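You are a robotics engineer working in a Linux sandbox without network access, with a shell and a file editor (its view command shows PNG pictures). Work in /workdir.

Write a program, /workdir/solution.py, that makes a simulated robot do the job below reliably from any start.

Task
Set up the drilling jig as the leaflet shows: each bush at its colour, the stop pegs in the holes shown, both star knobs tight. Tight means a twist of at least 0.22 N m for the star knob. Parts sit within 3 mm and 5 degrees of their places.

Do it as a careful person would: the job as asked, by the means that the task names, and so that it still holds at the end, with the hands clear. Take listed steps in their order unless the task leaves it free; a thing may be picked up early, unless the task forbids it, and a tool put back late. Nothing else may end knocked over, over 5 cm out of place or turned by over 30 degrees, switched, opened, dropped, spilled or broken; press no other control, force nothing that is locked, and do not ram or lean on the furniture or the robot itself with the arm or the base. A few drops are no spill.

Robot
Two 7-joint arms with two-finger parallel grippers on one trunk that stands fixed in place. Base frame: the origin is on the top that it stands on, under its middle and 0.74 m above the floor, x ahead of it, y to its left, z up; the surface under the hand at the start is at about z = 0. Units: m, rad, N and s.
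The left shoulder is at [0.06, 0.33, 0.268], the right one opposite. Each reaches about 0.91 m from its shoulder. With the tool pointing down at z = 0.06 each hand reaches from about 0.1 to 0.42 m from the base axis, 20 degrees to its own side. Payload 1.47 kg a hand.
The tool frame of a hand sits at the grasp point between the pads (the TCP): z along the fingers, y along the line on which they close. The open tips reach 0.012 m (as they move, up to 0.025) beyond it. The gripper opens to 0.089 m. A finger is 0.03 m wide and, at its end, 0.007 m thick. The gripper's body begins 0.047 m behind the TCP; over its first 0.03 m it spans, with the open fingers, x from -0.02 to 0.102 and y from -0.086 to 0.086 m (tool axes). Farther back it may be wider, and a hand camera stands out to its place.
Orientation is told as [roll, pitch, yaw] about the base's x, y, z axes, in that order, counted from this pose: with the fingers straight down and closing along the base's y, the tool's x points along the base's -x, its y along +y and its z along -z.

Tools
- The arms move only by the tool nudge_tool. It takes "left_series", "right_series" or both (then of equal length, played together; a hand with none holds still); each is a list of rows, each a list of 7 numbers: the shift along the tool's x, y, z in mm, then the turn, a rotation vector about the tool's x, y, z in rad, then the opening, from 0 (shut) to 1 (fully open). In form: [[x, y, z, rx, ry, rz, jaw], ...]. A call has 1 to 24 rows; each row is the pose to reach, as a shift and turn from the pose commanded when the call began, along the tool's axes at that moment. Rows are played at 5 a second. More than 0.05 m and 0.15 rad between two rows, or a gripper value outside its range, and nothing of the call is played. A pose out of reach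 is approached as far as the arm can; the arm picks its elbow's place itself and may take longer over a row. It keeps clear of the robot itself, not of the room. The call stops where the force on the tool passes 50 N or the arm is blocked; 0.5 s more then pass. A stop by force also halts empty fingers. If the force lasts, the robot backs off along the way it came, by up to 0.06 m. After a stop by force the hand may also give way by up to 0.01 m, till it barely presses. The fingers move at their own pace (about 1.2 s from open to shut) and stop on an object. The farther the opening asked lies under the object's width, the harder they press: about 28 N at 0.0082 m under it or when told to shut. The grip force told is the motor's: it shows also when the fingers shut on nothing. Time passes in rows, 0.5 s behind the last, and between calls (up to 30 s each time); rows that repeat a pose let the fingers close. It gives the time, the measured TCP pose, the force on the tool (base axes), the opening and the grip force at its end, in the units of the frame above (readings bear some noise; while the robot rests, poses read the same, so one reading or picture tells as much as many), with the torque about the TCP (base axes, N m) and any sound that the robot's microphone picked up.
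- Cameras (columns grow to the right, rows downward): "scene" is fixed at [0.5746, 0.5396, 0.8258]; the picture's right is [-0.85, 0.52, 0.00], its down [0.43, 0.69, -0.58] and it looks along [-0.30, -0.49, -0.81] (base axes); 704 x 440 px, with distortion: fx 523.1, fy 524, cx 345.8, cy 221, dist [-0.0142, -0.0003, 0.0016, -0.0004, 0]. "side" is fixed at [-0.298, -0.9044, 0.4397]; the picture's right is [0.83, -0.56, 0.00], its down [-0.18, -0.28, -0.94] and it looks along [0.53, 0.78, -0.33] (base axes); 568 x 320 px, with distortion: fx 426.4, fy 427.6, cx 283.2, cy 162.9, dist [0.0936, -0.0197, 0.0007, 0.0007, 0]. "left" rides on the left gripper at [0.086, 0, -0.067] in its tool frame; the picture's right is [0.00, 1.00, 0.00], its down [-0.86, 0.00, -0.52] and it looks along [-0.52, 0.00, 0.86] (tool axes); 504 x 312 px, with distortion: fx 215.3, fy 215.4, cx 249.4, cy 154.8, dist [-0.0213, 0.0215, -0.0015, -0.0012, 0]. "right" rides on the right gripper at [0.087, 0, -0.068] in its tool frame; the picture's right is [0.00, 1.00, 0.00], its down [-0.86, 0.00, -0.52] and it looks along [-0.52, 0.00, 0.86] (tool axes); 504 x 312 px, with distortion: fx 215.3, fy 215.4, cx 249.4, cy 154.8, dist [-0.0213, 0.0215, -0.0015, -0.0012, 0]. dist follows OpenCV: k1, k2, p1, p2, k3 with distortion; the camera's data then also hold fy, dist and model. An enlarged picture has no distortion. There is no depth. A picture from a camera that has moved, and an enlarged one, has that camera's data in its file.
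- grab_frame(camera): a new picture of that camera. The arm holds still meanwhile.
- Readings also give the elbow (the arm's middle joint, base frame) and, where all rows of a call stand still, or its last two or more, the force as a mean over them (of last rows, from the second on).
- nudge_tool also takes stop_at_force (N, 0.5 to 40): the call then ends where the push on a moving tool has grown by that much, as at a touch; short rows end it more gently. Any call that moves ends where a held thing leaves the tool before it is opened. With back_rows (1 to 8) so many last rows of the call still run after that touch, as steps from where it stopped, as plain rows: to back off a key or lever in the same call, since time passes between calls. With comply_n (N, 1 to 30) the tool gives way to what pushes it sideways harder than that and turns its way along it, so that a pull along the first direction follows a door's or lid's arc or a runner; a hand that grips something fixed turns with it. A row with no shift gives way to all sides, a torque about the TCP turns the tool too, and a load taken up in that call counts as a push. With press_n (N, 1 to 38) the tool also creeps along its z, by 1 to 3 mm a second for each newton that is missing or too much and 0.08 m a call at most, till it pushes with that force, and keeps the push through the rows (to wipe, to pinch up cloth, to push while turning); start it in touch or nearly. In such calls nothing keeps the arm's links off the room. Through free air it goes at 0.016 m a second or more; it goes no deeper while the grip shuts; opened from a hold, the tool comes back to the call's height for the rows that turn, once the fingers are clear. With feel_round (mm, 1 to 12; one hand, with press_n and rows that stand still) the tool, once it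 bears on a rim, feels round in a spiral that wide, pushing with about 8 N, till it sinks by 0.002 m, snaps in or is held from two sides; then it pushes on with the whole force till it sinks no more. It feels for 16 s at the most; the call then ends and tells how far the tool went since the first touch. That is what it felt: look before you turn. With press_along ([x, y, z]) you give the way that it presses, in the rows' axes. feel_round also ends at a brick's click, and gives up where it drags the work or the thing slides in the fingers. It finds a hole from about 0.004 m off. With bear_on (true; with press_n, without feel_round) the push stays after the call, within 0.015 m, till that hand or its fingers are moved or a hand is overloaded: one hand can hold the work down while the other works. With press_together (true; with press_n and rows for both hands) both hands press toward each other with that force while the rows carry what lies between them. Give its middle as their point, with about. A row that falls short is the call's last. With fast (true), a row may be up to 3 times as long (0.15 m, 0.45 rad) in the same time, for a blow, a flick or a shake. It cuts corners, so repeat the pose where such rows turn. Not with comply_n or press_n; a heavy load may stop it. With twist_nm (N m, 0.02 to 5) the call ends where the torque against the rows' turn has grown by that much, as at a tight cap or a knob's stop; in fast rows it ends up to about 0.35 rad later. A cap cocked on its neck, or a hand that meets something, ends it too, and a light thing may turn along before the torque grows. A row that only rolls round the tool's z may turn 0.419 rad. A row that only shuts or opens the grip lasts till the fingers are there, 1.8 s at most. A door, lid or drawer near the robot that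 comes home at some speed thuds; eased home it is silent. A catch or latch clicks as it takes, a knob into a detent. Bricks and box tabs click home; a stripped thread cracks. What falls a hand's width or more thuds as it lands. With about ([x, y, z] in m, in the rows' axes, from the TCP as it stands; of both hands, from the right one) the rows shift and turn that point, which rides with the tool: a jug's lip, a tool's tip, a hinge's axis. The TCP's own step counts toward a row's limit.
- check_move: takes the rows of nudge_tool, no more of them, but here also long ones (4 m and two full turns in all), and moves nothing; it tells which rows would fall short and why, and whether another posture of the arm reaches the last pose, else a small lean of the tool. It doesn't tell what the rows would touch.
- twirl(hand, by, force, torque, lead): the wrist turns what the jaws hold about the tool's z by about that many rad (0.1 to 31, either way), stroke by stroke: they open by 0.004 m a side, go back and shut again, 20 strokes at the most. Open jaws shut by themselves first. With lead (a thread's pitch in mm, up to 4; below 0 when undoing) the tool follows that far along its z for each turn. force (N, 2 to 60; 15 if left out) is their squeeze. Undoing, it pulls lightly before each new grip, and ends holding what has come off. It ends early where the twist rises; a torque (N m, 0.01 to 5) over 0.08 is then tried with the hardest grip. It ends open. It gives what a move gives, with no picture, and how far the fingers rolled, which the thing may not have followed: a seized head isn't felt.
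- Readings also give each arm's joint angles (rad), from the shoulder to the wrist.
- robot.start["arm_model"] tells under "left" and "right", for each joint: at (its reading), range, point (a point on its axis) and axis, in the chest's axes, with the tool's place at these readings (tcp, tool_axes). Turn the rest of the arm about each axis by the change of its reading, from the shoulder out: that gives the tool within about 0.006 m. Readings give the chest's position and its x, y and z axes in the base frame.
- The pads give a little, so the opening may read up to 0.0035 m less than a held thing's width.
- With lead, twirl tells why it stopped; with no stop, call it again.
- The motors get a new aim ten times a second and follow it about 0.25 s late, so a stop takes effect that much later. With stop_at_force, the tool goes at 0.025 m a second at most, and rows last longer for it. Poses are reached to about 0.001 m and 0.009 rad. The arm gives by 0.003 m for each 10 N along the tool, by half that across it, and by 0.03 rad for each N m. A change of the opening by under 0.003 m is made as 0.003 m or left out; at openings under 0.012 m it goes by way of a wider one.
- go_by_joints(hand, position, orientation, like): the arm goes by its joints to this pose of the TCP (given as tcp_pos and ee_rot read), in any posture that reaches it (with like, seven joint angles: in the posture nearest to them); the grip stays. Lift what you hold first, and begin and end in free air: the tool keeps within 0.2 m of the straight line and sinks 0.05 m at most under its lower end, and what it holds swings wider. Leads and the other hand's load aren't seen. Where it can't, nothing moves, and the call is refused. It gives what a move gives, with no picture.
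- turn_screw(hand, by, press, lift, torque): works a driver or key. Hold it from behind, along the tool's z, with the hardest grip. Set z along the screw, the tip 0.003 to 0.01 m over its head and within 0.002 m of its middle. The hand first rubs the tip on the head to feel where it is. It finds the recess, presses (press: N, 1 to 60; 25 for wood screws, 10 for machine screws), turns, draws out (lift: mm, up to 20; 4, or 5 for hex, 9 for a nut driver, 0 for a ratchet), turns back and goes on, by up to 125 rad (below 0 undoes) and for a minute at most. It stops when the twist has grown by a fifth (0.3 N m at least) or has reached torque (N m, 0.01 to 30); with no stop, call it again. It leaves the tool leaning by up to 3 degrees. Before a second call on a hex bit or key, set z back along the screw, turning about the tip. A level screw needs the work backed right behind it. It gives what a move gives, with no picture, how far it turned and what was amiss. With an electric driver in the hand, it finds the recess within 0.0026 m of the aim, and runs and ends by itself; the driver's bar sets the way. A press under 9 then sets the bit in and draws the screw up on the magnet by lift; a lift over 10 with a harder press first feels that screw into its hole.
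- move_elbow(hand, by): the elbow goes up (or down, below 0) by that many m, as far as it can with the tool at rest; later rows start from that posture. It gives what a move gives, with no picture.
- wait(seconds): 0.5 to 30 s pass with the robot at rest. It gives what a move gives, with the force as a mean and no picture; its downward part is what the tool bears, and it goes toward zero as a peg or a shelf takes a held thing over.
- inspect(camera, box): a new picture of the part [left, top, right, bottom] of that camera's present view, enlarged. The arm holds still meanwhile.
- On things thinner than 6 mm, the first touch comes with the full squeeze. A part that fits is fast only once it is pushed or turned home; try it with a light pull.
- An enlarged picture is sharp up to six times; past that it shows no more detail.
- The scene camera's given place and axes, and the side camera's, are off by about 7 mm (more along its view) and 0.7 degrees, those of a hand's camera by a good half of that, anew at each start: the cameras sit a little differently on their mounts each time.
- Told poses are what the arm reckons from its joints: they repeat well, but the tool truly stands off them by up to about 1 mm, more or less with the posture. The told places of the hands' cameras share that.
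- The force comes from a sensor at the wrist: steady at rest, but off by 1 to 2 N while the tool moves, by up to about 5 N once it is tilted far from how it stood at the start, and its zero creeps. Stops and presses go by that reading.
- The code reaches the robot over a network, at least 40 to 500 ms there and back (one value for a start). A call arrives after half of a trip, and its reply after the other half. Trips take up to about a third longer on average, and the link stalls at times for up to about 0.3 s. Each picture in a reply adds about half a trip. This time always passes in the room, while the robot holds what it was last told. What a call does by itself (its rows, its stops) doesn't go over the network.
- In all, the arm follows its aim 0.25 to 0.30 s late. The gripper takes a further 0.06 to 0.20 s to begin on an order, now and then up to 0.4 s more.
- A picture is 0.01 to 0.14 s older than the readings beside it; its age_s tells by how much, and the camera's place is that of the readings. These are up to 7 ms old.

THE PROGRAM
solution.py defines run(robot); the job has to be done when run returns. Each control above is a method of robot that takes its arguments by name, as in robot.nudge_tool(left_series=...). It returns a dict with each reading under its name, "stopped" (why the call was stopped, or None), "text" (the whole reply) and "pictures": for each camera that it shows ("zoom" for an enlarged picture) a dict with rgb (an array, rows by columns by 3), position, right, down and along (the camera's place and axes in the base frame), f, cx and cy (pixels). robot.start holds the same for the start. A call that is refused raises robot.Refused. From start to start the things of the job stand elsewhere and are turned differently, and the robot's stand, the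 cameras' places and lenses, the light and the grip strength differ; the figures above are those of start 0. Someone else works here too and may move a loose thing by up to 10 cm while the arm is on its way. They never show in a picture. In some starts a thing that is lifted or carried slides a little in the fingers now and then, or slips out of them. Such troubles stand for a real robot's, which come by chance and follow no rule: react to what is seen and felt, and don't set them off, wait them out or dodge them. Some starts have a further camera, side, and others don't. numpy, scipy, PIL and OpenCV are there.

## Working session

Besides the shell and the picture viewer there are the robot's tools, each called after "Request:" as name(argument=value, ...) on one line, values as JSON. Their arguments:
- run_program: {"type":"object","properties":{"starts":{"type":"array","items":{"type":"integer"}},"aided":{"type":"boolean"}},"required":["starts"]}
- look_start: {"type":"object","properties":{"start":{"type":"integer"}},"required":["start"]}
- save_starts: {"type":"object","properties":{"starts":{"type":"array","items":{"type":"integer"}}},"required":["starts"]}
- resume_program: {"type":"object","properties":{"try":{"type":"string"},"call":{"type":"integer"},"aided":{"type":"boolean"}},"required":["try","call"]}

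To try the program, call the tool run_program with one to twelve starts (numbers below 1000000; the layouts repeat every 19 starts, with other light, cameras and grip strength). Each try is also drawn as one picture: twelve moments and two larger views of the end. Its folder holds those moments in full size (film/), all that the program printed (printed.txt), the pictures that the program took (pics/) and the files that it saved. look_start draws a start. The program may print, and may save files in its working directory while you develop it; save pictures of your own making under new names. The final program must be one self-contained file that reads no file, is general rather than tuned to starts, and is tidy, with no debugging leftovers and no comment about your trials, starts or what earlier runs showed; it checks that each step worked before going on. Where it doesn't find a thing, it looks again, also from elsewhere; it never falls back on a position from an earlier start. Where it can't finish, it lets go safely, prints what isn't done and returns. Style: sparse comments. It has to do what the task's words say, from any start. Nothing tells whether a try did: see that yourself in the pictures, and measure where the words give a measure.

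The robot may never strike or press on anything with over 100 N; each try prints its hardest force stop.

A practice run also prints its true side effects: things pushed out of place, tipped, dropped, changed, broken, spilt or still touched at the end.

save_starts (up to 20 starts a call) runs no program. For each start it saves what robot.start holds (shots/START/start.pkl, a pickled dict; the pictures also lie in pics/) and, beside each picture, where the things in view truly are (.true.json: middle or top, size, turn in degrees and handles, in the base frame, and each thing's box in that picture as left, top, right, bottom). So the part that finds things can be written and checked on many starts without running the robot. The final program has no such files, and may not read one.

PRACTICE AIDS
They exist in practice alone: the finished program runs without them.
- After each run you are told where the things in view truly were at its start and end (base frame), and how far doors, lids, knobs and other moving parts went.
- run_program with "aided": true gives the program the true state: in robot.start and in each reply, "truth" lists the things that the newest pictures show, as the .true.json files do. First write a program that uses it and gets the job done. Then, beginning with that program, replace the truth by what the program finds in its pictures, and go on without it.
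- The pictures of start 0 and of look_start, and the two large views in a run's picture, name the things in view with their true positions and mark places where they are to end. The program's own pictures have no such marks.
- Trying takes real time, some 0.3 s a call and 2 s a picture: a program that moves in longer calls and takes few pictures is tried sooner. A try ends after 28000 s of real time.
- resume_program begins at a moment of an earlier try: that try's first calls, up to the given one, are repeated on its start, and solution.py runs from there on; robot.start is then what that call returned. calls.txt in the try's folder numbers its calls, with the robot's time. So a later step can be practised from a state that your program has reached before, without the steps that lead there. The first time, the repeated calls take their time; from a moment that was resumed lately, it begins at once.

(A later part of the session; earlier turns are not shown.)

```bash
cd /workdir && cat src/40_eyes.py src/60_job.py
```

```text
# ---------------------------------------------------------------- looking round

COUNTS = {'holder': 1, 'bar': 1, 'washer': 2, 'fence': 1, 'riser': 2, 'knob': 2, **dict.fromkeys(BORES, 1), 'peg': 2}
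RIVALS = ('yellow', 'peg', 'knob', 'washer')
SEEN, SURE = 0.42, 0.66


def cube(point, half):
    return point + half * np.array(list(itertools.product((-1, 1), repeat=3)))


def calibrate(views, T):
    """The camera's error on its mount and the plate's pose, from pictures of the plate taken from all round."""
    shape, mount = SHAPES['plate'], np.eye(4)

    def changed(x):
        return mount @ pose(x[:3] * MM, turn(x[3:6] * MM)), moved_by(T, np.r_[x[6:8], 0, 0, 0, x[8]] * MM)

    def misses(x):
        tried, plate = changed(x)
        out = [x * 0.02]
        for view, points, pixels, normal, weight in found:
            view.mount = tried
            out.append(((view.project(apply(plate, points)) - pixels) * normal).sum(1) * weight)
        return np.concatenate(out)

    for reach in (0.008, 0.003, 0.001, 0.001):
        found = []
        for view in views:
            view.mount = mount
            points, pixels, normal, dark = visible_edges(view, shape, fit([view], shape, T, (5, 5, 5, 0.3, 0.3, 1), reach)[0])
            if len(points):
                offset, weight = match_edges(view, pixels, normal, dark, 2.0)
                found.append((view, points, pixels + offset[:, None] * normal, normal, weight))
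        best = least_squares(misses, np.zeros(9), loss='soft_l1', f_scale=0.5)
        mount, T = changed(best.x)
    return mount, T, np.median(np.abs(best.fun))


def marks_of(view, T):
    """The bar's pose with its colour marks toward its -x, their order from its +y, and how plainly they show."""
    readings = []
    for way in (T, T @ flat_pose(0, 0, 0, np.pi)):
        points = apply(way, np.array([[(x, y + dy, 14) for x in (-16, -14) for dy in (-7, 0, 7)] for _, y in BUSH_HOLES]) * MM)
        shares = {c: np.prod(look_up(view, paint_map(view, c), points), axis=0).mean(1) for c in BORES}
        readings += [(np.mean([shares[c][i] for i, c in enumerate(order)]), order, way) for order in itertools.permutations(BORES)]
    best, second = sorted(readings, key=lambda r: -r[0])[:2]
    return best[2], best[1], best[0] - second[0]


class Eyes:
    """Finds the things on the bench and keeps the room's list of them."""

    def __init__(self, room):
        self.room, self.wide = room, []

    def overview(self, arm, point, distances=(0.36, 0.44, 0.3), **options):
        if not any(self.room.go_to_see(arm, point, d, **options) for d in distances):
            return None
        view = arm.look()
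        if arm.hue is None:
            arm.hue = view.hue = bench_hue(view)
        return view

    def find_plate(self):
        room = self.room
        for y, arm in itertools.product((0.0, 0.15, -0.15), room.arms[::-1]):
            view = self.overview(arm, np.array([0.28, y, 0]), (0.48, 0.54))
            found = scan(view, 'plate', grid((0.3, 0.05), 0.2, 0.4, step_for('plate')), []) if view else []
            for _, T, _ in sorted(found, key=lambda g: -g[0])[:2]:
                T, score = judge([view], 'plate', T, 0.012, 5)
                if score > 0.55:
                    room.plate = Thing('plate', flat_pose(*T[:2, 3], 0, yaw_of(T)), score)
                    room.things.append(room.plate)
                    return
        raise Trouble('the base plate was not found')

    def learn_camera(self, arm):
        room, plate, views = self.room, self.room.plate, []
        self.overview(arm, plate.middle - 0.08 * X)
        for distance in (1.0, 1.3):
            for yaw, pitch, d, y in ((0, 0.2, 0.19, 0.08), (0, 0.2, 0.19, -0.08), (1.57, 0, 0.22, 0), (1.57, 0.54, 0.34, 0),
                                     (3.14, 0.3, 0.19, 0.08), (3.14, 0.3, 0.19, -0.08), (-1.57, 0, 0.22, 0), (-1.57, 0.5, 0.3, 0)):
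                if room.go_to_see(arm, apply(plate.T, [0, y, PLATE_TOP * MM]), d * distance,
                                  lambda back, R: abs(wrap(yaw_of(R) - np.pi - yaw)), pitches=(pitch,)):
                    views.append(arm.look(apply(plate.T, plate.shape.hull * 1.05)))
            if len(views) >= 5:
                arm.mount, arm.plate, miss = calibrate(views, plate.T)
                log('calibrated', arm.side, len(views), arm.mount[:3, 3] * 1e3, np.degrees(turn_of(arm.mount[:3, :3])), arm.plate[:3, 3] * 1e3, np.degrees(yaw_of(arm.plate)), miss)
                if miss < 0.6:
                    plate.T = arm.plate
                    return
        raise Trouble(f'the {arm.side} camera could not be lined up with the plate')

    def find_leaflet(self):
        room = self.room
        for (y, x), arm in itertools.product(((0, -0.5), (0.08, -0.3), (-0.08, -0.65)), room.by_nearness(room.plate.middle)):
            view = self.overview(arm, apply(room.plate.T, [0.22, y, 0.14]), (0.4, 0.46), pitches=(0.0, -0.2),
                                 cost=lambda back, R: np.linalg.norm(back - [x, 0, 0.85]), screened=False)
            spots = grid(apply(room.plate.T, [0.23, 0, 0]), 0.1, 0.18, 0.008).reshape(-1, 3)
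            for _, T, _ in guesses(view, 'leaflet', spots, 0.008) if view else []:
                T, score = judge([view], 'leaflet', T, 0.012)
                log('leaflet', apply(T, [0.0965, 0, 0]), np.degrees(yaw_of(T)) - 90, score)
                if score > 0.5:
                    room.leaflet = T
                    return
        raise Trouble('the leaflet was not found')

    def read_leaflet(self):
        """The holes that the leaflet's view from above shows pegs in."""
        room, expected = self.room, self.room.leaflet @ PLAN
        for (x, distance), arm in itertools.product(((-0.6, 0.3), (-0.4, 0.36), (-0.75, 0.42)), room.by_nearness(expected[:3, 3])):
            if room.go_to_see(arm, expected[:3, 3], distance, lambda back, R: np.linalg.norm(back - [x, 0, 0.8]), pitches=(0.0, -0.2)):
                view = arm.look(apply(expected, SHAPES['plan'].hull * 1.4))
                T, score = fit([view], SHAPES['plan'], expected, (6, 6, 3, 1, 1, 2), 0.009, axes=expected[:3, :3])
                discs = np.array([ring(4, 0, hole, n=8)[:, :3] for hole in PEG_HOLES]) * PLAN_SCALE
                tones, seen = look_up(view, tones_of(view), apply(T, discs))
                blueness = tones[..., 1].mean(1)
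                order = np.argsort(blueness)
                log('plan', score, (inv(expected) @ T)[:3, 3] * 1e3, blueness)
                if score > 0.6 and seen.all() and blueness[order[2]] - blueness[order[1]] > 0.15:
                    return [PEG_HOLES[i] for i in sorted(order[:2])]
        raise Trouble('the leaflet could not be read')

    def slabs(self):
        return [t.solids()[0] for t in self.room.things if t.kind in ('plate', 'holder') or (t.kind == 'bar' and t.fitted)]

    def ground(self, spots):
        """The spots, raised to about where a part would rest on a slab or in its holes."""
        spots = np.array(spots)
        for slab in self.slabs():
            over = slab.distance(spots * [1, 1, 0] + Z * slab.T[2, 3]) < 0
            spots[over, 2] = np.maximum(spots[over, 2], slab.T[2, 3] + slab.half[2] - 0.007)
        return spots

    def sinking(self, kind, T):
        """How far a part lies above the surface, or the seat in a hole, that it is nearest to."""
        middle, levels = apply(T, SHAPES[kind].middle), [0.0, STAND_HEIGHTS.get(kind, 0) * MM]
        for slab in self.slabs():
            if slab.distance(np.r_[middle[:2], slab.T[2, 3]]) < 0.01:
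                top = slab.T[2, 3] + slab.half[2]
                levels += [top, top - SHANKS.get(kind, 0) * MM * (T[2, 2] > 0.95)]
        return min(apply(T, SHAPES[kind].hull)[:, 2].min() - np.array(levels), key=abs)

    def refine(self, views, kind, T, reach, without=()):
        screens = self.room.low(without) + self.room.tall() + self.room.bases
        T, score = judge(views, kind, T, reach, 8, screens)
        above, ray = self.sinking(kind, T), apply(T, SHAPES[kind].middle) - views[-1].T[:3, 3]
        if above < 4 * MM:
            rested, again = judge(views, kind, shifted(T, -ray * above / ray[2]), 1.5 * MM, 0, screens)
            if again > 0.85 * score or above < -1.5 * MM:
                return rested, again
        return T, 0.9 * score

    def is_free(self, kind, T, without=()):
        room, middle = self.room, apply(T, SHAPES[kind].middle)
        solids = room.low(without) + room.tall() + room.bases + room.fixtures() * (kind not in STAND_HEIGHTS)
        return clearance(middle[None], solids) > (-1 if kind == 'washer' else 4) * MM

    def identify(self, view, kinds, point, radius, without=()):
        """The part, of one of these kinds, that a close picture shows near the point; or None."""
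        found = []
        for kind in kinds:
            step = max(step_for(kind) * 0.55, radius / 16)
            spots = self.ground(grid(point, radius, radius, step)).reshape(-1, 3)
            tried = guesses(view, kind, spots, step)
            for merit, T, _ in [g for g in tried if g[0] > 0.7 * tried[0][0]][:5]:
                T, score = self.refine([view], kind, T, 2 * step, without)
                log('      tried', kind, round(merit, 2), round(score, 2), apply(T, SHAPES[kind].middle) * 1e3, round(np.degrees(tilt_of(T))))
                score *= 1.0 if T[2, 2] > 0.9 else 0.88
                if score > SEEN and self.is_free(kind, T, without):
                    found.append(Thing(kind, T, score))
        best = max(found, key=lambda t: t.score, default=None)
        if best and best.kind == 'bar':
            best.T, best.marks, plain = marks_of(view, best.T)
            log('marks', best.marks, plain)
            return best if plain > 0.12 else None
        return best

    def come_close(self, point, radius, aside):
        """The arm whose camera now looks at the point from near by, or None."""
        for arm, distance in itertools.product(self.room.by_nearness(point), np.array([0.19, 0.3, 0.42]) + radius):
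            outward = turn(Z * aside) @ unit((point - arm.base) * [1, 1, 0])
            if self.room.go_to_see(arm, point, distance, lambda back, R: abs(back[2] - 0.9) - 0.3 * back @ outward,
                                   pitches=(-0.25, 0.0, 0.2, 0.4)):
                return arm
        return None

    def examine(self, kind, point, aside=0.0):
        """Takes a close look at a place where a part of this kind may be."""
        radius = SHAPES[kind].radius
        arm = self.come_close(point, radius, aside)
        return arm and self.identify(arm.look(cube(point, 0.85 * radius + 0.018)), RIVALS if kind in RIVALS else (kind,),
                                     point, 0.02 + 0.1 * radius)

    def look_again(self, arm, thing):
        """Brings a part's pose up to date from where the hand hovers. Returns how far it has shifted and turned."""
        was, radius = thing.T, thing.shape.radius
        view = arm.look(cube(thing.middle, 0.85 * radius + 0.012))
        T, score = self.refine([view], thing.kind, was, 3 * MM, [thing])
        if score < min(0.85 * thing.score, SURE):
            other = self.identify(view, (thing.kind,), thing.middle, 0.025, [thing])
            if other and other.score > score + 0.05:
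                T, score = other.T, other.score
        log('again', thing.kind, round(score, 2), (T - was)[:3, 3] * 1e3, round(np.degrees(between(was, T)[1]), 1))
        if score < SEEN:
            raise Trouble(f'the {thing.name} is no longer where it was')
        thing.T = T
        return between(was, T)

    def survey(self, turn_by=0.0):
        """Wide pictures of the whole bench."""
        self.wide = []
        for arm, side in zip(self.room.arms, (1, -1)):
            for x, y in ((-0.19, 0.14), (0.1, 0.14), (0.12, 0.45), (-0.19, 0.45)):
                point = apply(self.room.plate.T, [x, side * y, 0])
                self.glance(arm, np.maximum(point, [0.15, -9, 0]), turn_by)

    def glance(self, arm, point, turn_by=0.0):
        outward = turn(Z * turn_by) @ unit((point - arm.base) * [1, 1, 0])
        view = self.overview(arm, point, cost=lambda back, R: 1 - back[2] + 0.15 * R[:, 0] @ -outward)
        self.wide += [view] * bool(view)
        return view

    def candidates(self, kind):
        room, found = self.room, []
        (near, far), (right, left) = BENCH
        spots = apply(room.plate.T, grid(((near + far) / 2, 0), (far - near) / 2, left, step_for(kind)))
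        spots = self.ground(spots)
        known = room.low(room.all_of('plate') + room.all_of('holder')) + room.bases + POLE + room.card()
        known += room.fixtures() * (kind not in STAND_HEIGHTS)
        for view in self.wide:
            found += [(merit, apply(T, SHAPES[kind].middle)) for merit, T, _ in scan(view, kind, spots, known) if self.is_free(kind, T)]
        best = []
        for merit, point in sorted(found, key=lambda f: -f[0]):
            if merit > 0.2 and all(np.linalg.norm(point - other) > 0.012 + 0.3 * SHAPES[kind].radius for _, other in best):
                best.append((merit, point))
        log('candidates', kind, [(round(m, 2), (p * 1e3).round().tolist()) for m, p in best[:5]])
        return [point for _, point in best]

    def missing(self):
        return [kind for kind, count in COUNTS.items() if len(self.room.all_of(kind)) < count]

    def note(self, thing):
        room = self.room
        room.things.append(thing)
        log('FOUND', thing.kind, round(thing.score, 2), thing.middle * 1e3, 'tilt', round(np.degrees(tilt_of(thing.T))), 'yaw', round(np.degrees(yaw_of(thing.T))))
        if thing.kind == 'bar' and abs(thing.T[2, 3] - STAND_HEIGHTS['bar'] * MM) < 0.003 and 'bar' not in room.stands:
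            room.stands['bar'] = [s.moved(thing.T) for s in BAR_REST]
        pair = [t.T[:3, 3] for t in room.all_of('washer') if abs(t.T[2, 3] - 0.022) < 0.003]
        if thing.kind == 'washer' and len(pair) == 2:
            at = flat_pose(*np.mean(pair, axis=0)[:2], 0, np.arctan2(*(pair[1] - pair[0])[1::-1]))
            room.stands['washer'] = [s.moved(at) for s in WASHER_STAND]

    def confirmed(self, thing, aside, enough):
        """A doubtful find counts once a look from another side agrees with it."""
        if thing is None or thing.score > SURE:
            return thing
        again = self.examine(thing.kind, thing.middle, aside + 1.7)
        if again is None or again.score > SURE:
            return again
        agree = again.kind == thing.kind and np.linalg.norm(again.middle - thing.middle) < 0.006
        return max(thing, again, key=lambda t: t.score) if agree and thing.score + again.score > 2 * enough else None

    def pursue(self, aside=0.0, enough=0.53):
        """Follows up the wide pictures for each kind that is short."""
        for kind in self.missing():
            for point in self.candidates(kind)[:6] if kind in self.missing() else []:
                if kind in self.missing() and clearance(point[None], self.room.low()) > -2 * MM * (kind != 'washer'):
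                    thing = self.confirmed(self.examine(kind, point, aside), aside, enough)
                    if thing and thing.kind in self.missing():
                        self.note(thing)

    def take_stock(self, near=None):
        """Looks for the parts that are short, first round a place where one was lost."""
        for turn_by in (0.0, 2.0) if near is not None else ():
            if self.missing():
                self.wide = []
                any(self.glance(arm, near * [1, 1, 0], turn_by) for arm in self.room.by_nearness(near))
                self.pursue(turn_by)
        for turn_by, enough in ((0.0, 0.53), (1.4, 0.5), (-1.4, 0.45)):
            if self.missing():
                self.survey(turn_by)
                self.pursue(turn_by, enough)
# ---------------------------------------------------------------- the job

ATTEMPTS = 14


class Job:
    def __init__(self, robot):
        self.room = Room(robot)
        self.eyes = Eyes(self.room)
        self.hands = Fitter(self.room, self.eyes)
        self.lost_at = self.at_hand = None
        self.left_to_do = ['everything']

    def look_round(self):
        """Finds the jig and the parts and reads the leaflet. Returns the steps: (kind, kind of its base, seat in mm)."""
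        room, eyes = self.room, self.eyes
        for arm in room.arms:
            arm.follow([shifted(arm.T, Z * max(0.0, 0.37 - arm.T[2, 3]))])
        for arm in room.arms:
            room.park(arm)
        eyes.find_plate()
        eyes.find_leaflet()
        for arm in room.arms[::-1]:
            eyes.learn_camera(arm)
        eyes.find_leaflet()
        pegs = eyes.read_leaflet()
        eyes.take_stock()
        log('STOCK', pegs, eyes.missing()); compare(room, room.arms[0].robot.start)
        if not room.all_of('bar'):
            raise Trouble('the guide bar was not found')
        steps = [('fence', 'plate', (32, 0, 5))] + [('riser', 'plate', (*stud, PLATE_TOP)) for stud in STUDS]
        steps += [('bar', 'plate', (10, 0, 48))] + [('washer', 'plate', (*stud, BAR_TOP)) for stud in STUDS]
        steps += [('knob', 'plate', (*stud, BAR_TOP + 2.5)) for stud in STUDS]
        steps += [(colour, 'bar', (*hole, 0.5)) for colour, hole in zip(room.all_of('bar')[0].marks, BUSH_HOLES)]
        return steps + [('peg', 'plate', (*hole, 4)) for hole in pegs]

    def loose(self, kind, goal, failures):
        """A part of this kind that is not in the jig yet."""
        room = self.room
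        for afresh in (False, True):
            if afresh:
                room.things = [t for t in room.things if t.fitted or t is room.plate]
            if kind in self.eyes.missing():
                self.eyes.take_stock(self.lost_at)
            things = [t for t in room.all_of(kind) if not t.fitted]
            if things:
                return sorted(things, key=lambda t: np.linalg.norm(t.middle - goal[:3, 3]))[failures // 5 % len(things)]
        raise Missing(f'a {NAMES[kind]} was not found')

    def holder(self):
        return next((arm for arm in self.room.arms if arm.held), None)

    def advance(self, kind, base, seat, failures):
        """Takes a step as far as it goes in one go. True once the part sits in its place."""
        hands, goal, arm = self.hands, base.T @ seat, self.holder()
        regrip = arm is not None and failures % 3 == 0
        if arm is None:
            thing = self.at_hand
            if thing and np.linalg.norm((thing.T - goal)[:2, 3]) < 0.015 and hands.settle(None, thing, base, goal):
                return True
            if thing and thing.doubtful:
                self.room.things.remove(thing)
                self.lost_at, self.at_hand = thing.middle, None
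            self.at_hand = self.loose(kind, goal, failures)
            arm = hands.pick(self.at_hand, goal, 0.25 * max(failures - 1, 0))
            if arm is None:
                return False
        if lean_of(arm.grasp) > 1.1:
            arm = hands.hand_over(arm)
        seen = None if regrip else hands.bring(arm, base, seat)
        if seen is None:
            hands.set_down(arm, goal)
            return False
        hands.insert(arm, seen)
        if not hands.settle(arm, self.at_hand, base, goal):
            self.at_hand.tight = False
            raise Trouble(f'the {NAMES[kind]} does not sit in its place')
        return True

    def recover(self):
        """Draws the hands back. A part that will not come along is let go."""
        for arm in self.room.arms:
            arm.call('wait', seconds=0.7)
            if arm.T[2, 3] < 0.16:
                self.hands.relax(arm)
                up = shifted(arm.aim, Z * 0.075)
                if arm.follow([up], step=0.01, stop_at_force=25) and not (arm.held and arm.is_empty):
                    self.hands.relax(arm)
                    self.drop_hold(arm)
                    arm.set_gap(arm.gap + 0.008)
                    arm.follow([up], step=0.01, stop_at_force=10)
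            if arm.held and arm.is_empty:
                self.drop_hold(arm)
        if self.at_hand and not self.holder():
            self.at_hand.doubtful = True

    def drop_hold(self, arm):
        if arm.held:
            arm.held.T, arm.held = arm.T @ arm.grasp, None

    def do(self, kind, base_kind, place):
        base, seat, failures = self.room.all_of(base_kind)[0], pose(np.array(place) * MM), 0
        self.at_hand = None
        for attempt in range(ATTEMPTS):
            log('STEP', kind, place, attempt)
            try:
                if self.advance(kind, base, seat, failures):
                    self.at_hand.fitted = True
                    return
            except Missing:
                raise
            except Trouble as trouble:
                print(f'Trying again: {trouble}.'); log('TROUBLE', trouble)
                failures += 1
                self.recover()
        raise Trouble(f'the {NAMES[kind]} could not be put in its place')

    def work(self):
        steps = self.look_round()
        for done, step in enumerate(steps):
            self.left_to_do = [NAMES[kind] for kind, _, _ in steps[done:]]
            self.do(*step)
        self.left_to_do = []

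    def clear_hands(self):
        for arm in self.room.arms:
            if arm.held:
                self.hands.set_down(arm)
            self.room.park(arm)


def run(robot):
    job = Job(robot)
    for part in (job.work, job.clear_hands):
        try:
            part()
        except Trouble as trouble:
            print(f'Stopped: {trouble}.'); log('STOPPED', trouble)
    print('Not done: ' + ', '.join(job.left_to_do) if job.left_to_do else 'The jig is set up.')
```

```bash
cd /workdir && cat src/14_parts.py src/24_room.py src/30_fit.py
```

```text
# ---------------------------------------------------------------- the parts, in mm; z is up as assembled

PLATE_TOP, BAR_TOP, STUD_TOP = 18.0, 62.0, 73.0
STUDS = [(10, 100), (10, -100)]
PEG_HOLES = [(-42, y) for y in (80, 40, 0, -40, -80)]
BUSH_HOLES = [(0, y) for y in (54, 18, -18, -54)]
HOLDER_HOLES = [(-24, y) for y in range(-100, 101, 40)]
BORES = {'red': 2.9, 'yellow': 3.9, 'green': 4.95, 'blue': 5.95}

NAMES = {'fence': 'fence', 'riser': 'riser block', 'bar': 'guide bar', 'washer': 'washer', 'knob': 'star knob',
         'peg': 'stop peg', **{colour: colour + ' bush' for colour in BORES}}
SHANKS = {'fence': 13.0, 'peg': 14.0, **dict.fromkeys(BORES, 13.5)}
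STAND_HEIGHTS = {'bar': 20.0, 'washer': 22.0}
BAR_REST = [box((-11, 11), (-88, 88), (-20, -1))] + [box((-30, 30), (y - 7, y + 7), (-20, 0)) for y in (-82, 82)]
WASHER_STAND = [box((-45, 45), (-20, 20), (0, 14))] + [rod(6, (14, 21), (x, 0)) for x in (-24, 24)]

# The leaflet's frame lies at the middle of its lower edge; in SHEET, x runs up the sheet and y to its left.
SHEET = pose((-0.002, 0, 0.005), turn(Y * np.radians(30 - 90)))
PLAN, PLAN_SCALE = SHEET @ pose((0.0482, -0.1007, 0)), 0.4875
LEAFLET_SOLIDS = [box((0, 300), (-212, 212), (-10, 1)).moved(SHEET), box((62, 200), (-212, 212), (0, 110)),
                  box((122, 200), (-212, 212), (0, 215))]


def star(radius, lobe, z):
    a = np.arange(72) * np.pi / 36
    r = radius + lobe * np.cos(6 * a)
    return outline(np.column_stack([r * np.cos(a), r * np.sin(a), np.full(72, z)]), 99)


def bush_shape(colour):
    head, shank, bore = rod(11, (13.9, 26.1)), rod(7.9, (1.1, 13.9)), BORES[colour]
    return Shape(colour, [rod(10.5, (13.9, 26.5)), head, shank, rod(6.8, (0, 1.1))],
                 [ring(10.5, 26.5), ring(bore, 26.5, dark=1), ring(10.95, 13.9), ring(7.95, 1.1, n=24), ring(bore, 0, dark=1, n=24)],
                 [head, shank])


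def peg_shape():
    head, shank = rod(10.9, (14.7, 31.2)), rod(7.9, (2, 14.7))
    return Shape('brass', [head, shank, rod(6, (0, 32))], [ring(10.85, 31.2, n=48), ring(10.9, 14.7), ring(7.9, 2, n=24)],
                 [head, shank])


def fence_shape():
    pins = [rod(3.8, (0, 13), (0, y)) for y in (-50, 50)]
    ends = [outline([(-9, y, 13), (9, y, 13), (9, y, 37), (-9, y, 37)], 1.5) for y in (-75, 75)]
    sides = [outline([(x, -75, z), (x, 75, z)], 4, closed=False) for x in (-9, 9) for z in (13, 37)]
    return Shape('beech', [box((-9, 9), (-75, 75), (13, 37))] + pins, ends + sides, pins)


def knob_shape():
    hub = rod(8, (0, 13))
    return Shape('black', [rod(16, (13, 25)), hub],
                 [ring(8.1, 25, dark=-1), ring(4.3, 25, dark=1), star(16.75, 1.85, 25), star(18.15, 2, 13)[::2],
                  ring(8, 0, n=24), ring(4.3, 0, n=24)], [hub])


def leaflet_shape():
    edges = outline([(0, -210, 0), (297, -210, 0), (297, 210, 0), (0, 210, 0)], 10)
    edges[:, :3], edges[:, 3:6] = apply(SHEET, edges[:, :3]), edges[:, 3:6] @ SHEET[:3, :3].T
    return Shape('grey', [box((0, 297), (-210, 210), (-1, 0)).moved(SHEET)], [edges])


SHAPES = {
    'plate': Shape('birch', [box((-70, 70), (-140, 140), (0, PLATE_TOP))] + [rod(4, (PLATE_TOP, STUD_TOP), s) for s in STUDS],
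                   [frame(70.1, 140.1, PLATE_TOP, 6, -1)] + [ring(8.1, PLATE_TOP, h, 1, 24) for h in PEG_HOLES]
                   + [ring(4.0, PLATE_TOP, (32, y), 1, 16) for y in (-50, 50)]),
    'leaflet': leaflet_shape(),
    'plan': Shape('beech', [box((-34, 34), (-68, 68), (-1, 0))], [frame(70 * PLAN_SCALE, 140 * PLAN_SCALE, 0, 3, 1)]),
    'holder': Shape('pine', [box((-44, 44), (-122, 122), (0, 22))],
                    [frame(44, 122, 22, 6, -1)] + [ring(8.5, 22, h, 1, 12) for h in HOLDER_HOLES]),
    'fence': fence_shape(),
    'riser': Shape('beech', [box((-18, 18), (-18, 18), (0, 30))],
                   [frame(18, 18, 30, 2), ring(4.5, 30, dark=1), frame(18, 18, 0, 4), posts(18, 18, (0, 30), 4),
                    ring(4.5, 0, dark=1)]),
    'bar': Shape('grey', [box((-19, 19), (-120, 120), (0, 14))],
                 [frame(19, 120, 14, 4)] + [ring(8.2, 14, h) for h in BUSH_HOLES]
                 + [ring(4.5, 14, (0, y), n=20) for y in (-100, 100)], coat=box((-11.9, 11.9), (-140, 140), (0, 14))),
    'washer': Shape('grey', [rod(12, (0, 2.5))], [ring(12, 2.5, n=48), ring(12, 0), ring(4.3, 2.5, n=24)]),
    'knob': knob_shape(),
    'peg': peg_shape(),
    **{colour: bush_shape(colour) for colour in BORES},
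}


def resting(kind, tip, yaws, lift=0.0):
    """Poses of a part tipped about its y by so many degrees, with its middle over the origin."""
    shape = SHAPES[kind]
    R = turn(Y * np.radians(tip)) @ turn(Z * (np.pi / 6 if kind == 'knob' and 0 < tip < 180 else 0))
    middle = R @ shape.middle
    T = pose((-middle[0], -middle[1], lift * MM - (shape.hull @ R.T)[:, 2].min()), R)
    return [flat_pose(0, 0, 0, np.radians(yaw)) @ T for yaw in yaws]


ROUND = ('peg', 'washer', *BORES)
STANCES = {
    'plate': [(0, range(-12, 13, 3))], 'leaflet': [(0, range(-21, 22, 3))], 'holder': [(0, range(0, 360, 4))],
    'fence': [(0, range(0, 180, 4)), (90, range(0, 360, 4)), (180, range(0, 180, 4))],
    'riser': [(0, range(0, 90, 9)), (90, range(0, 180, 9))],
    'bar': [(0, range(0, 180, 3), lift) for lift in (STAND_HEIGHTS['bar'], 0)],
    'washer': [(0, [0], lift) for lift in (STAND_HEIGHTS['washer'], 0)],
    'knob': [(0, range(0, 60, 10)), (180, range(0, 60, 10)), (50, range(0, 360, 12)), (90, range(0, 360, 12))],
    'peg': [(0, [0]), (180, [0]), (90, range(0, 360, 12))],
    **{colour: [(0, [0]), (180, [0]), (78, range(0, 360, 12)), (90, range(0, 360, 12))] for colour in BORES},
}
RESTS = {kind: [resting(kind, *stance) for stance in stances] for kind, stances in STANCES.items()}


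class Thing:
    def __init__(self, kind, T, score=1.0):
        self.kind, self.T, self.score = kind, T, score
        self.shape, self.name = SHAPES[kind], NAMES.get(kind, kind)
        self.fitted = self.tight = self.doubtful = False

    def solids(self, T=None):
        own = [rod(20, (12, 25)), rod(8, (0, 12))] if self.kind == 'knob' else self.shape.solids
        return [s.moved(self.T if T is None else T) for s in own]

    @property
    def middle(self):
        return apply(self.T, self.shape.middle)


# ---------------------------------------------------------------- the robot's hand

FULL_GAP = 0.0888


def tip_reach(gap):
    """How far the fingertips reach beyond the TCP; the fingers swing on a link."""
    return np.sqrt(0.055 ** 2 - (gap / 2 - 0.009) ** 2) - 0.0299


def finger_solids(gap):
    h, tip = gap / 2 / MM, tip_reach(gap) / MM
    parts = [((-16, 16), (h, h + 7), (tip - 42, tip)), ((-9, 9), (h + 6, h + 13), (tip - 45, tip - 10)),
             ((-16, 16), (h, h + 21), (tip - 70, tip - 42)), ((-9, 9), (h + 20, h + 34), (tip - 80, tip - 53)),
             ((-9, 9), (h + 33, min(h + 52, 87)), (tip - 95, tip - 63))]
    return [box(x, side * np.array(y), z) for x, y, z in parts for side in (-1, 1)]


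HAND_BODY = [box((-24, 33), (-55, 55), (-87, -47)), box((-38, 39), (-55, 55), (-165, -87)),
             box((-58, -30), (-28, 28), (-126, -86)), box((75, 114), (-15, 15), (-104, -66)),
             box((38, 80), (-7, 7), (-132, -96))]
HAND_POINTS = np.vstack([s.surface(0.011) for s in HAND_BODY])
OPEN_TIPS = np.array([(x, y, 0.01) for x in (-0.016, 0.016) for y in (-0.052, -0.044, 0.044, 0.052)])


@functools.lru_cache(maxsize=None)
def finger_points(gap_mm):
    return np.vstack([s.surface(0.004 if i < 4 else 0.008) for i, s in enumerate(finger_solids(gap_mm * MM))])


def clearance(points, solids, cap=0.05):
    """The least distance from points to solids, told up to cap."""
    low, high = points.min(0), points.max(0)
    middle, radius = (low + high) / 2, np.linalg.norm(high - low) / 2
    for s in solids:
        if s.distance(middle) - radius < cap:
            cap = min(cap, s.distance(points).min())
    return cap
# ---------------------------------------------------------------- the room, and ways through it

POLE = [rod(45, (0, 60)), box((-110, 60), (-32, 32), (45, 115)),
        Solid(pose((-0.105, 0, 0.45), turn(Y * -0.27)), (0.024, 0.024, 0.37), True)]
TABLE = box((-2000, 2000), (-2000, 2000), (-500, 0))
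# The plate is screwed to the bench, so these are told in its frame: the walls, the corner with the tin, the top.
WALLS = [box((385, 2000), (-2000, 2000), (0, 2000)), box((-2000, 2000), (675, 2000), (0, 2000)), rod(48, (0, 65), (300, 540))]
BENCH = (-0.38, 0.35), (-0.625, 0.625)


class Room:
    """What is known to stand on the bench, and the two arms."""

    def __init__(self, robot):
        state = dict(robot.start)
        self.arms = [Arm(robot, state, side) for side in ('left', 'right')]
        self.things, self.plate, self.leaflet, self.stands = [], None, None, {}
        self.bases = [s.moved(pose(arm.base)) for arm in self.arms for s in (rod(66, (0, 30)), rod(56, (0, 330)))]

    def other(self, arm):
        return self.arms[arm is self.arms[0]]

    def tall(self):
        """The leaflet and the walls; until they are found, wherever they may be."""
        if self.plate is None:
            return POLE + [box((620, 2000), (-2000, 2000), (0, 2000)), box((-2000, 2000), (500, 2000), (0, 2000)),
                           box((380, 800), (-700, 700), (0, 270))]
        return POLE + self.card() + [s.moved(self.plate.T) for s in WALLS]

    def card(self):
        if self.leaflet is None:
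            return [box((110, 400), (-330, 330), (0, 270)).moved(self.plate.T)]
        return [s.moved(self.leaflet) for s in LEAFLET_SOLIDS]

    def fixtures(self):
        return [s for solids in self.stands.values() for s in solids]

    def solids(self, without=()):
        return [TABLE] + self.tall() + self.fixtures() + self.low(without) + self.bases

    def low(self, without=()):
        held = [arm.held for arm in self.arms]
        return [s for t in self.things if t not in without and t not in held for s in t.solids()]

    def all_of(self, kind):
        return [t for t in self.things if t.kind == kind]

    def hand_points(self, arm, gap=None, load=True):
        points = [HAND_POINTS, finger_points(round((arm.gap if gap is None else gap) / MM))]
        if load and arm.held:
            points += [s.surface(0.008) for s in arm.held.solids(arm.grasp)]
        return np.vstack(points)

    def hand_solids(self, arm):
        own = HAND_BODY + finger_solids(arm.gap) + (arm.held.solids(arm.grasp) if arm.held else [])
        return [s.moved(arm.T) for s in own]

    def bars(self, arm):
        """What the arm's links have to keep away from."""
        return [TABLE] + self.tall() + [s for s in self.bases if s.distance(arm.base) > 0.1]

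    def line_is_clear(self, start, end, points, solids):
        least = min(0.01, *(clearance(apply(T, points), solids) - 0.001 for T in (start, end)))
        return all(clearance(apply(T, points), solids) >= least for T in subdivide(start, [end], 0.015, 0.08))

    def swing_is_clear(self, arm, q0, q1, points, solids):
        """Whether the hand and arm stay in free air, and near the straight line, while the joints go from q0 to q1."""
        steps = np.linspace(q0, q1, int(np.abs(q1 - q0).max() / 0.08) + 3)
        poses = [arm.chain.forward(q)[0] for q in steps]
        path = np.array([T[:3, 3] for T in poses])
        off_line = np.linalg.norm(np.cross(path - path[0], unit(path[-1] - path[0])), axis=1).max()
        if off_line > 0.16 or path[:, 2].min() < min(path[0, 2], path[-1, 2]) - 0.035:
            return False
        tall = self.bars(arm)
        room = min(0.06, *(clearance(arm.links(q)[5:], tall, 0.07) - 0.003 for q in (q0, q1)))
        least = min(0.03, *(clearance(apply(T, points), solids) - 0.004 for T in (poses[0], poses[-1])))
        return least > 0.006 and all(clearance(apply(T, points), solids) >= least for T in poses) \
            and all(clearance(arm.links(q)[5:], tall, 0.07) >= room for q in steps)

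    def route(self, arm, goal):
        """Legs (pose, joint angles or None for a straight line) that lead to the goal; None if there is no way."""
        solids = self.solids() + self.hand_solids(self.other(arm))
        points = self.hand_points(arm, max(arm.gap, arm.opening) if arm.held is None else arm.gap)[::2]
        here, there = arm.polar(arm.T), arm.polar(goal)
        distance, angle = between(arm.T, goal)
        if distance < 0.13 and angle < 0.5 and abs(here[5] - there[5]) < 1 \
                and self.line_is_clear(arm.T, goal, points, solids) and arm.reaches([goal]):
            return [(goal, None)]
        for radius, height in itertools.product((None, 0.3), (0.0, 0.15, 0.22, 0.34, 0.42)):
            up, over = (shifted(T, Z * max(0.0, height - T[2, 3])) for T in (arm.T, goal))
            stops = [over]
            if radius:
                middle = (here + there) / 2
                stops.insert(0, arm.from_polar(middle[0], radius, max(height, middle[2]), twist=middle[5]))
            angles = [arm.chain.solve(up, arm.q)] + [self.posture(arm, T) for T in stops]
            if any(q is None for q in angles) or (not height and min(here[2], there[2]) < 0.11):
                continue
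            if (self.line_is_clear(arm.T, up, points, solids) and self.line_is_clear(over, goal, points, solids)
                    and all(self.swing_is_clear(arm, a, b, points, solids) for a, b in zip(angles, angles[1:]))
                    and (height <= here[2] or arm.reaches([up]))):
                return [(up, None)] * bool(height > here[2]) + list(zip(stops, angles[1:])) \
                    + [(goal, None)] * bool(height > there[2])
        return None

    def travel(self, arm, goal, alone=True):
        """Takes the hand to the goal through free air. False if there is no way."""
        if alone:
            self.park(self.other(arm))
        legs = self.route(arm, goal)
        for T, q in legs or []:
            try:
                stopped = arm.follow([T]) if q is None else arm.go_by_joints(T, q)
            except Refusal:
                return False
            if stopped:
                raise Trouble(f'the {arm.side} arm was stopped on its way: {stopped}')
        return bool(legs) and between(arm.T, goal)[0] < 0.01

    def by_nearness(self, point):
        return sorted(self.arms, key=lambda arm: np.linalg.norm(point - arm.base))

    def park(self, arm):
        rest = arm.from_polar(0.0, 0.14, 0.56)
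        if between(arm.T, rest)[0] < 0.01 or self.travel(arm, rest, alone=False):
            return
        arm.follow([shifted(arm.aim, Z * max(0.0, 0.38 - arm.T[2, 3]))], step=0.02, stop_at_force=8)
        if arm.T[2, 3] < 0.3 or arm.go_by_joints(rest, arm.chain.posture(rest)):
            raise Trouble(f'the {arm.side} arm cannot get out of the way')

    def keeps_off_bases(self, arm, T):
        """Whether the robot lets the hand come so near to its two bases."""
        tips = apply(T, OPEN_TIPS)
        own, other = (np.linalg.norm((tips - a.base)[:, :2], axis=1).min() for a in (arm, self.other(arm)))
        wrist = np.linalg.norm((T[:3, 3] - 0.3 * T[:3, 2] - arm.base)[:2])
        return other > 0.15 and (T[2, 3] > 0.4 or (own > 0.083 and wrist > 0.184 - 0.4 * max(T[2, 3] - 0.04, 0)))

    def posture(self, arm, T):
        """A posture for the pose with room to spare at its joints and round its links, or None."""
        q = arm.chain.posture(T) if self.keeps_off_bases(arm, T) else None
        if q is None or (arm.chain.margin(q) < [0.1, 0.03, 0.1, 0.01, 0.1, 0.1, 0.25]).any():
            return None
        return q if clearance(arm.links(q)[5:], self.bars(arm), 0.07) > 0.06 else None

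    def in_sight(self, eye, point, solids):
        return not any(s.hides(eye, np.array([point]))[0] for s in solids)

    def vantages(self, arm, point, distance, cost, pitches=(0.0, 0.2, 0.4, 0.54), screened=True):
        """Tool poses from which the camera sees the point, cheapest first; cost takes the way from point to camera."""
        heading = arm.polar(pose(point))[0]
        solids, points = self.solids(), self.hand_points(arm)[::3]
        screens = (self.tall() if screened else POLE) + self.bases
        options = []
        for twist, pitch in itertools.product(np.linspace(-2.4, 2.4, 13), pitches):
            R = tool_down(heading + np.pi + twist, pitch)
            back = -R @ arm.camera[:3, :3] @ unit([0, -0.12, 1])
            T = pose(point + distance * back - R @ arm.camera[:3, 3], R)
            options.append((cost(back, R) + 0.03 * abs(arm.polar(T)[5] - arm.polar(arm.T)[5]), len(options), T, back))
        for _, _, T, back in sorted(options):
            if (self.in_sight(point + distance * back, point + 0.01 * back, screens)
                    and clearance(apply(T, points), solids) > 0.025 and self.posture(arm, T) is not None):
                yield T

    def go_to_see(self, arm, point, distance, cost=lambda back, R: 1 - back[2], **options):
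        return any(self.travel(arm, T) for T in itertools.islice(self.vantages(arm, point, distance, cost, **options), 5))
# ---------------------------------------------------------------- fitting shapes to edges

def sample(image, pixels):
    p = np.asarray(pixels, np.float32)
    flat = p.reshape(-1, 2)
    pad = -len(flat) % 1024 + 1024
    grid = np.vstack([flat, np.zeros((pad, 2), np.float32)]).reshape(-1, 1024, 2)
    out = cv2.remap(image, grid, None, cv2.INTER_LINEAR, borderMode=cv2.BORDER_REPLICATE)
    return out.reshape(-1, *image.shape[2:])[:len(flat)].reshape(p.shape[:-1] + image.shape[2:])


def smooth_of(view):
    if not hasattr(view, 'smooth'):
        view.smooth = cv2.GaussianBlur(view.rgb.astype(np.float32), (0, 0), 0.8)
    return view.smooth


def visible_edges(view, shape, T, screens=()):
    """Points in the part's frame, their pixels, the normals (toward a polygon's inside) and the dark sides."""
    eye = view.T[:3, 3]
    rows = shape.seen_from(apply(inv(T), eye))
    points = apply(T, rows[:, :3])
    pixels = view.project(points)
    keep = view.inside(pixels, 3) & ((points - eye) @ view.T[:3, 2] > 0.02)
    for s in (*screens, *view.screens):
        keep &= ~s.hides(eye, points, 0.6 * MM)
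    tangent = unit(view.project(points + rows[:, 3:6] @ T[:3, :3].T * 1e-4) - pixels)
    normal = np.column_stack([tangent[:, 1], -tangent[:, 0]])
    return rows[keep, :3], pixels[keep], normal[keep], rows[keep, 6]


def edge_profiles(view, pixels, normal, dark, reach):
    """Edge strength along each normal, at half-pixel offsets."""
    offsets = np.arange(-int(2 * reach) - 1, int(2 * reach) + 2) * 0.5
    line = pixels[:, None] + np.r_[offsets[0] - 1, offsets[0] - 0.5, offsets, offsets[-1] + 0.5,
                                   offsets[-1] + 1][:, None] * normal[:, None]
    side = np.column_stack([-normal[:, 1], normal[:, 0]])[:, None]
    colour = sum(sample(smooth_of(view), line + k * side) for k in (-1.2, 0, 1.2)) / 3
    step = colour[:, 4:] - colour[:, :-4]
    strength = np.linalg.norm(step, axis=-1) / np.sqrt(colour.mean(-1).mean(-1, keepdims=True) + 20)
    strength[step.sum(-1) * dark[:, None] > 0] *= 0.2
    return offsets, strength


def match_edges(view, pixels, normal, dark, reach):
    """Offset of the best edge along each normal, and a weight for it."""
    offsets, s = edge_profiles(view, pixels, normal, dark, reach)
    peaks = (s[:, 1:-1] >= s[:, :-2]) & (s[:, 1:-1] > s[:, 2:])
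    merit = np.sqrt(s[:, 1:-1]) * peaks * np.exp(-0.7 * (offsets[1:-1] / reach) ** 2)
    i, n = merit.argmax(1) + 1, np.arange(len(s))
    a, b, c = s[n, i - 1], s[n, i], s[n, i + 1]
    offset = offsets[i] + 0.5 * np.clip(0.5 * (a - c) / np.minimum(a - 2 * b + c, -1e-6), -1, 1)
    return offset, np.clip((b - 0.35) / 1.0, 0, 1) * (merit.max(1) > 0)


def moved_by(T, d, about=np.zeros(3)):
    R = turn(d[3:]) @ T[:3, :3]
    return pose(apply(T, about) + d[:3] - R @ about, R)


def scale_at(view, point):
    """Pixels per metre."""
    return view.f[0] / max((point - view.T[:3, 3]) @ view.T[:3, 2], 0.03)


def fit(views, shape, T, slack, reach, screens=(), axes=np.eye(3)):
    """Refines a pose. slack: its prior spread in mm and degrees along the given axes; reach: search width in m.

    Returns the pose and the share of the visible edges that were found where it puts them."""
    slack = np.array(slack, float) * ([MM] * 3 + [np.pi / 180] * 3)
    basis = np.kron(np.eye(2), axes)[:, slack > 0] * slack[slack > 0]
    x = np.zeros(basis.shape[1])
    for shrink in (1, 0.7, 0.45, 0.25, 0.12, 0, 0):
        found = []
        for view in views:
            now = moved_by(T, basis @ x, shape.middle)
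            points, pixels, normal, dark = visible_edges(view, shape, now, screens)
            if len(points):
                width = np.clip(reach * shrink * scale_at(view, now[:3, 3]), 2.0, 60)
                offset, weight = match_edges(view, pixels, normal, dark, width)
                found.append((view, points, pixels + offset[:, None] * normal, normal, weight, np.full(len(points), width)))
        if not found:
            return T, 0.0
        weight, width = (np.concatenate([f[k] for f in found]) for k in (4, 5))

        def misses(x):
            now = moved_by(T, basis @ x, shape.middle)
            return np.concatenate([((v.project(apply(now, p)) - u) * n).sum(1) for v, p, u, n, _, _ in found])

        r = misses(x)
        J = np.column_stack([(misses(x + e * 1e-3) - r) / 1e-3 for e in np.eye(len(x))])
        step = np.zeros(len(x))
        for soft in (0.6, 0.4, 0.3, 0.25, 0.25):
            w = weight / (1 + ((r + J @ step) / (soft * width)) ** 2) ** 2 / (0.4 * width + 0.7) ** 2
            step = -np.linalg.solve(J.T @ (J * w[:, None]) + np.eye(len(x)), J.T @ (w * r) + x)
        x = x + step
    hits = weight * np.exp(-0.5 * ((r + J @ step) / 1.0) ** 2)
    return moved_by(T, basis @ x, shape.middle), float(hits.sum() / max(len(hits), 20))
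```

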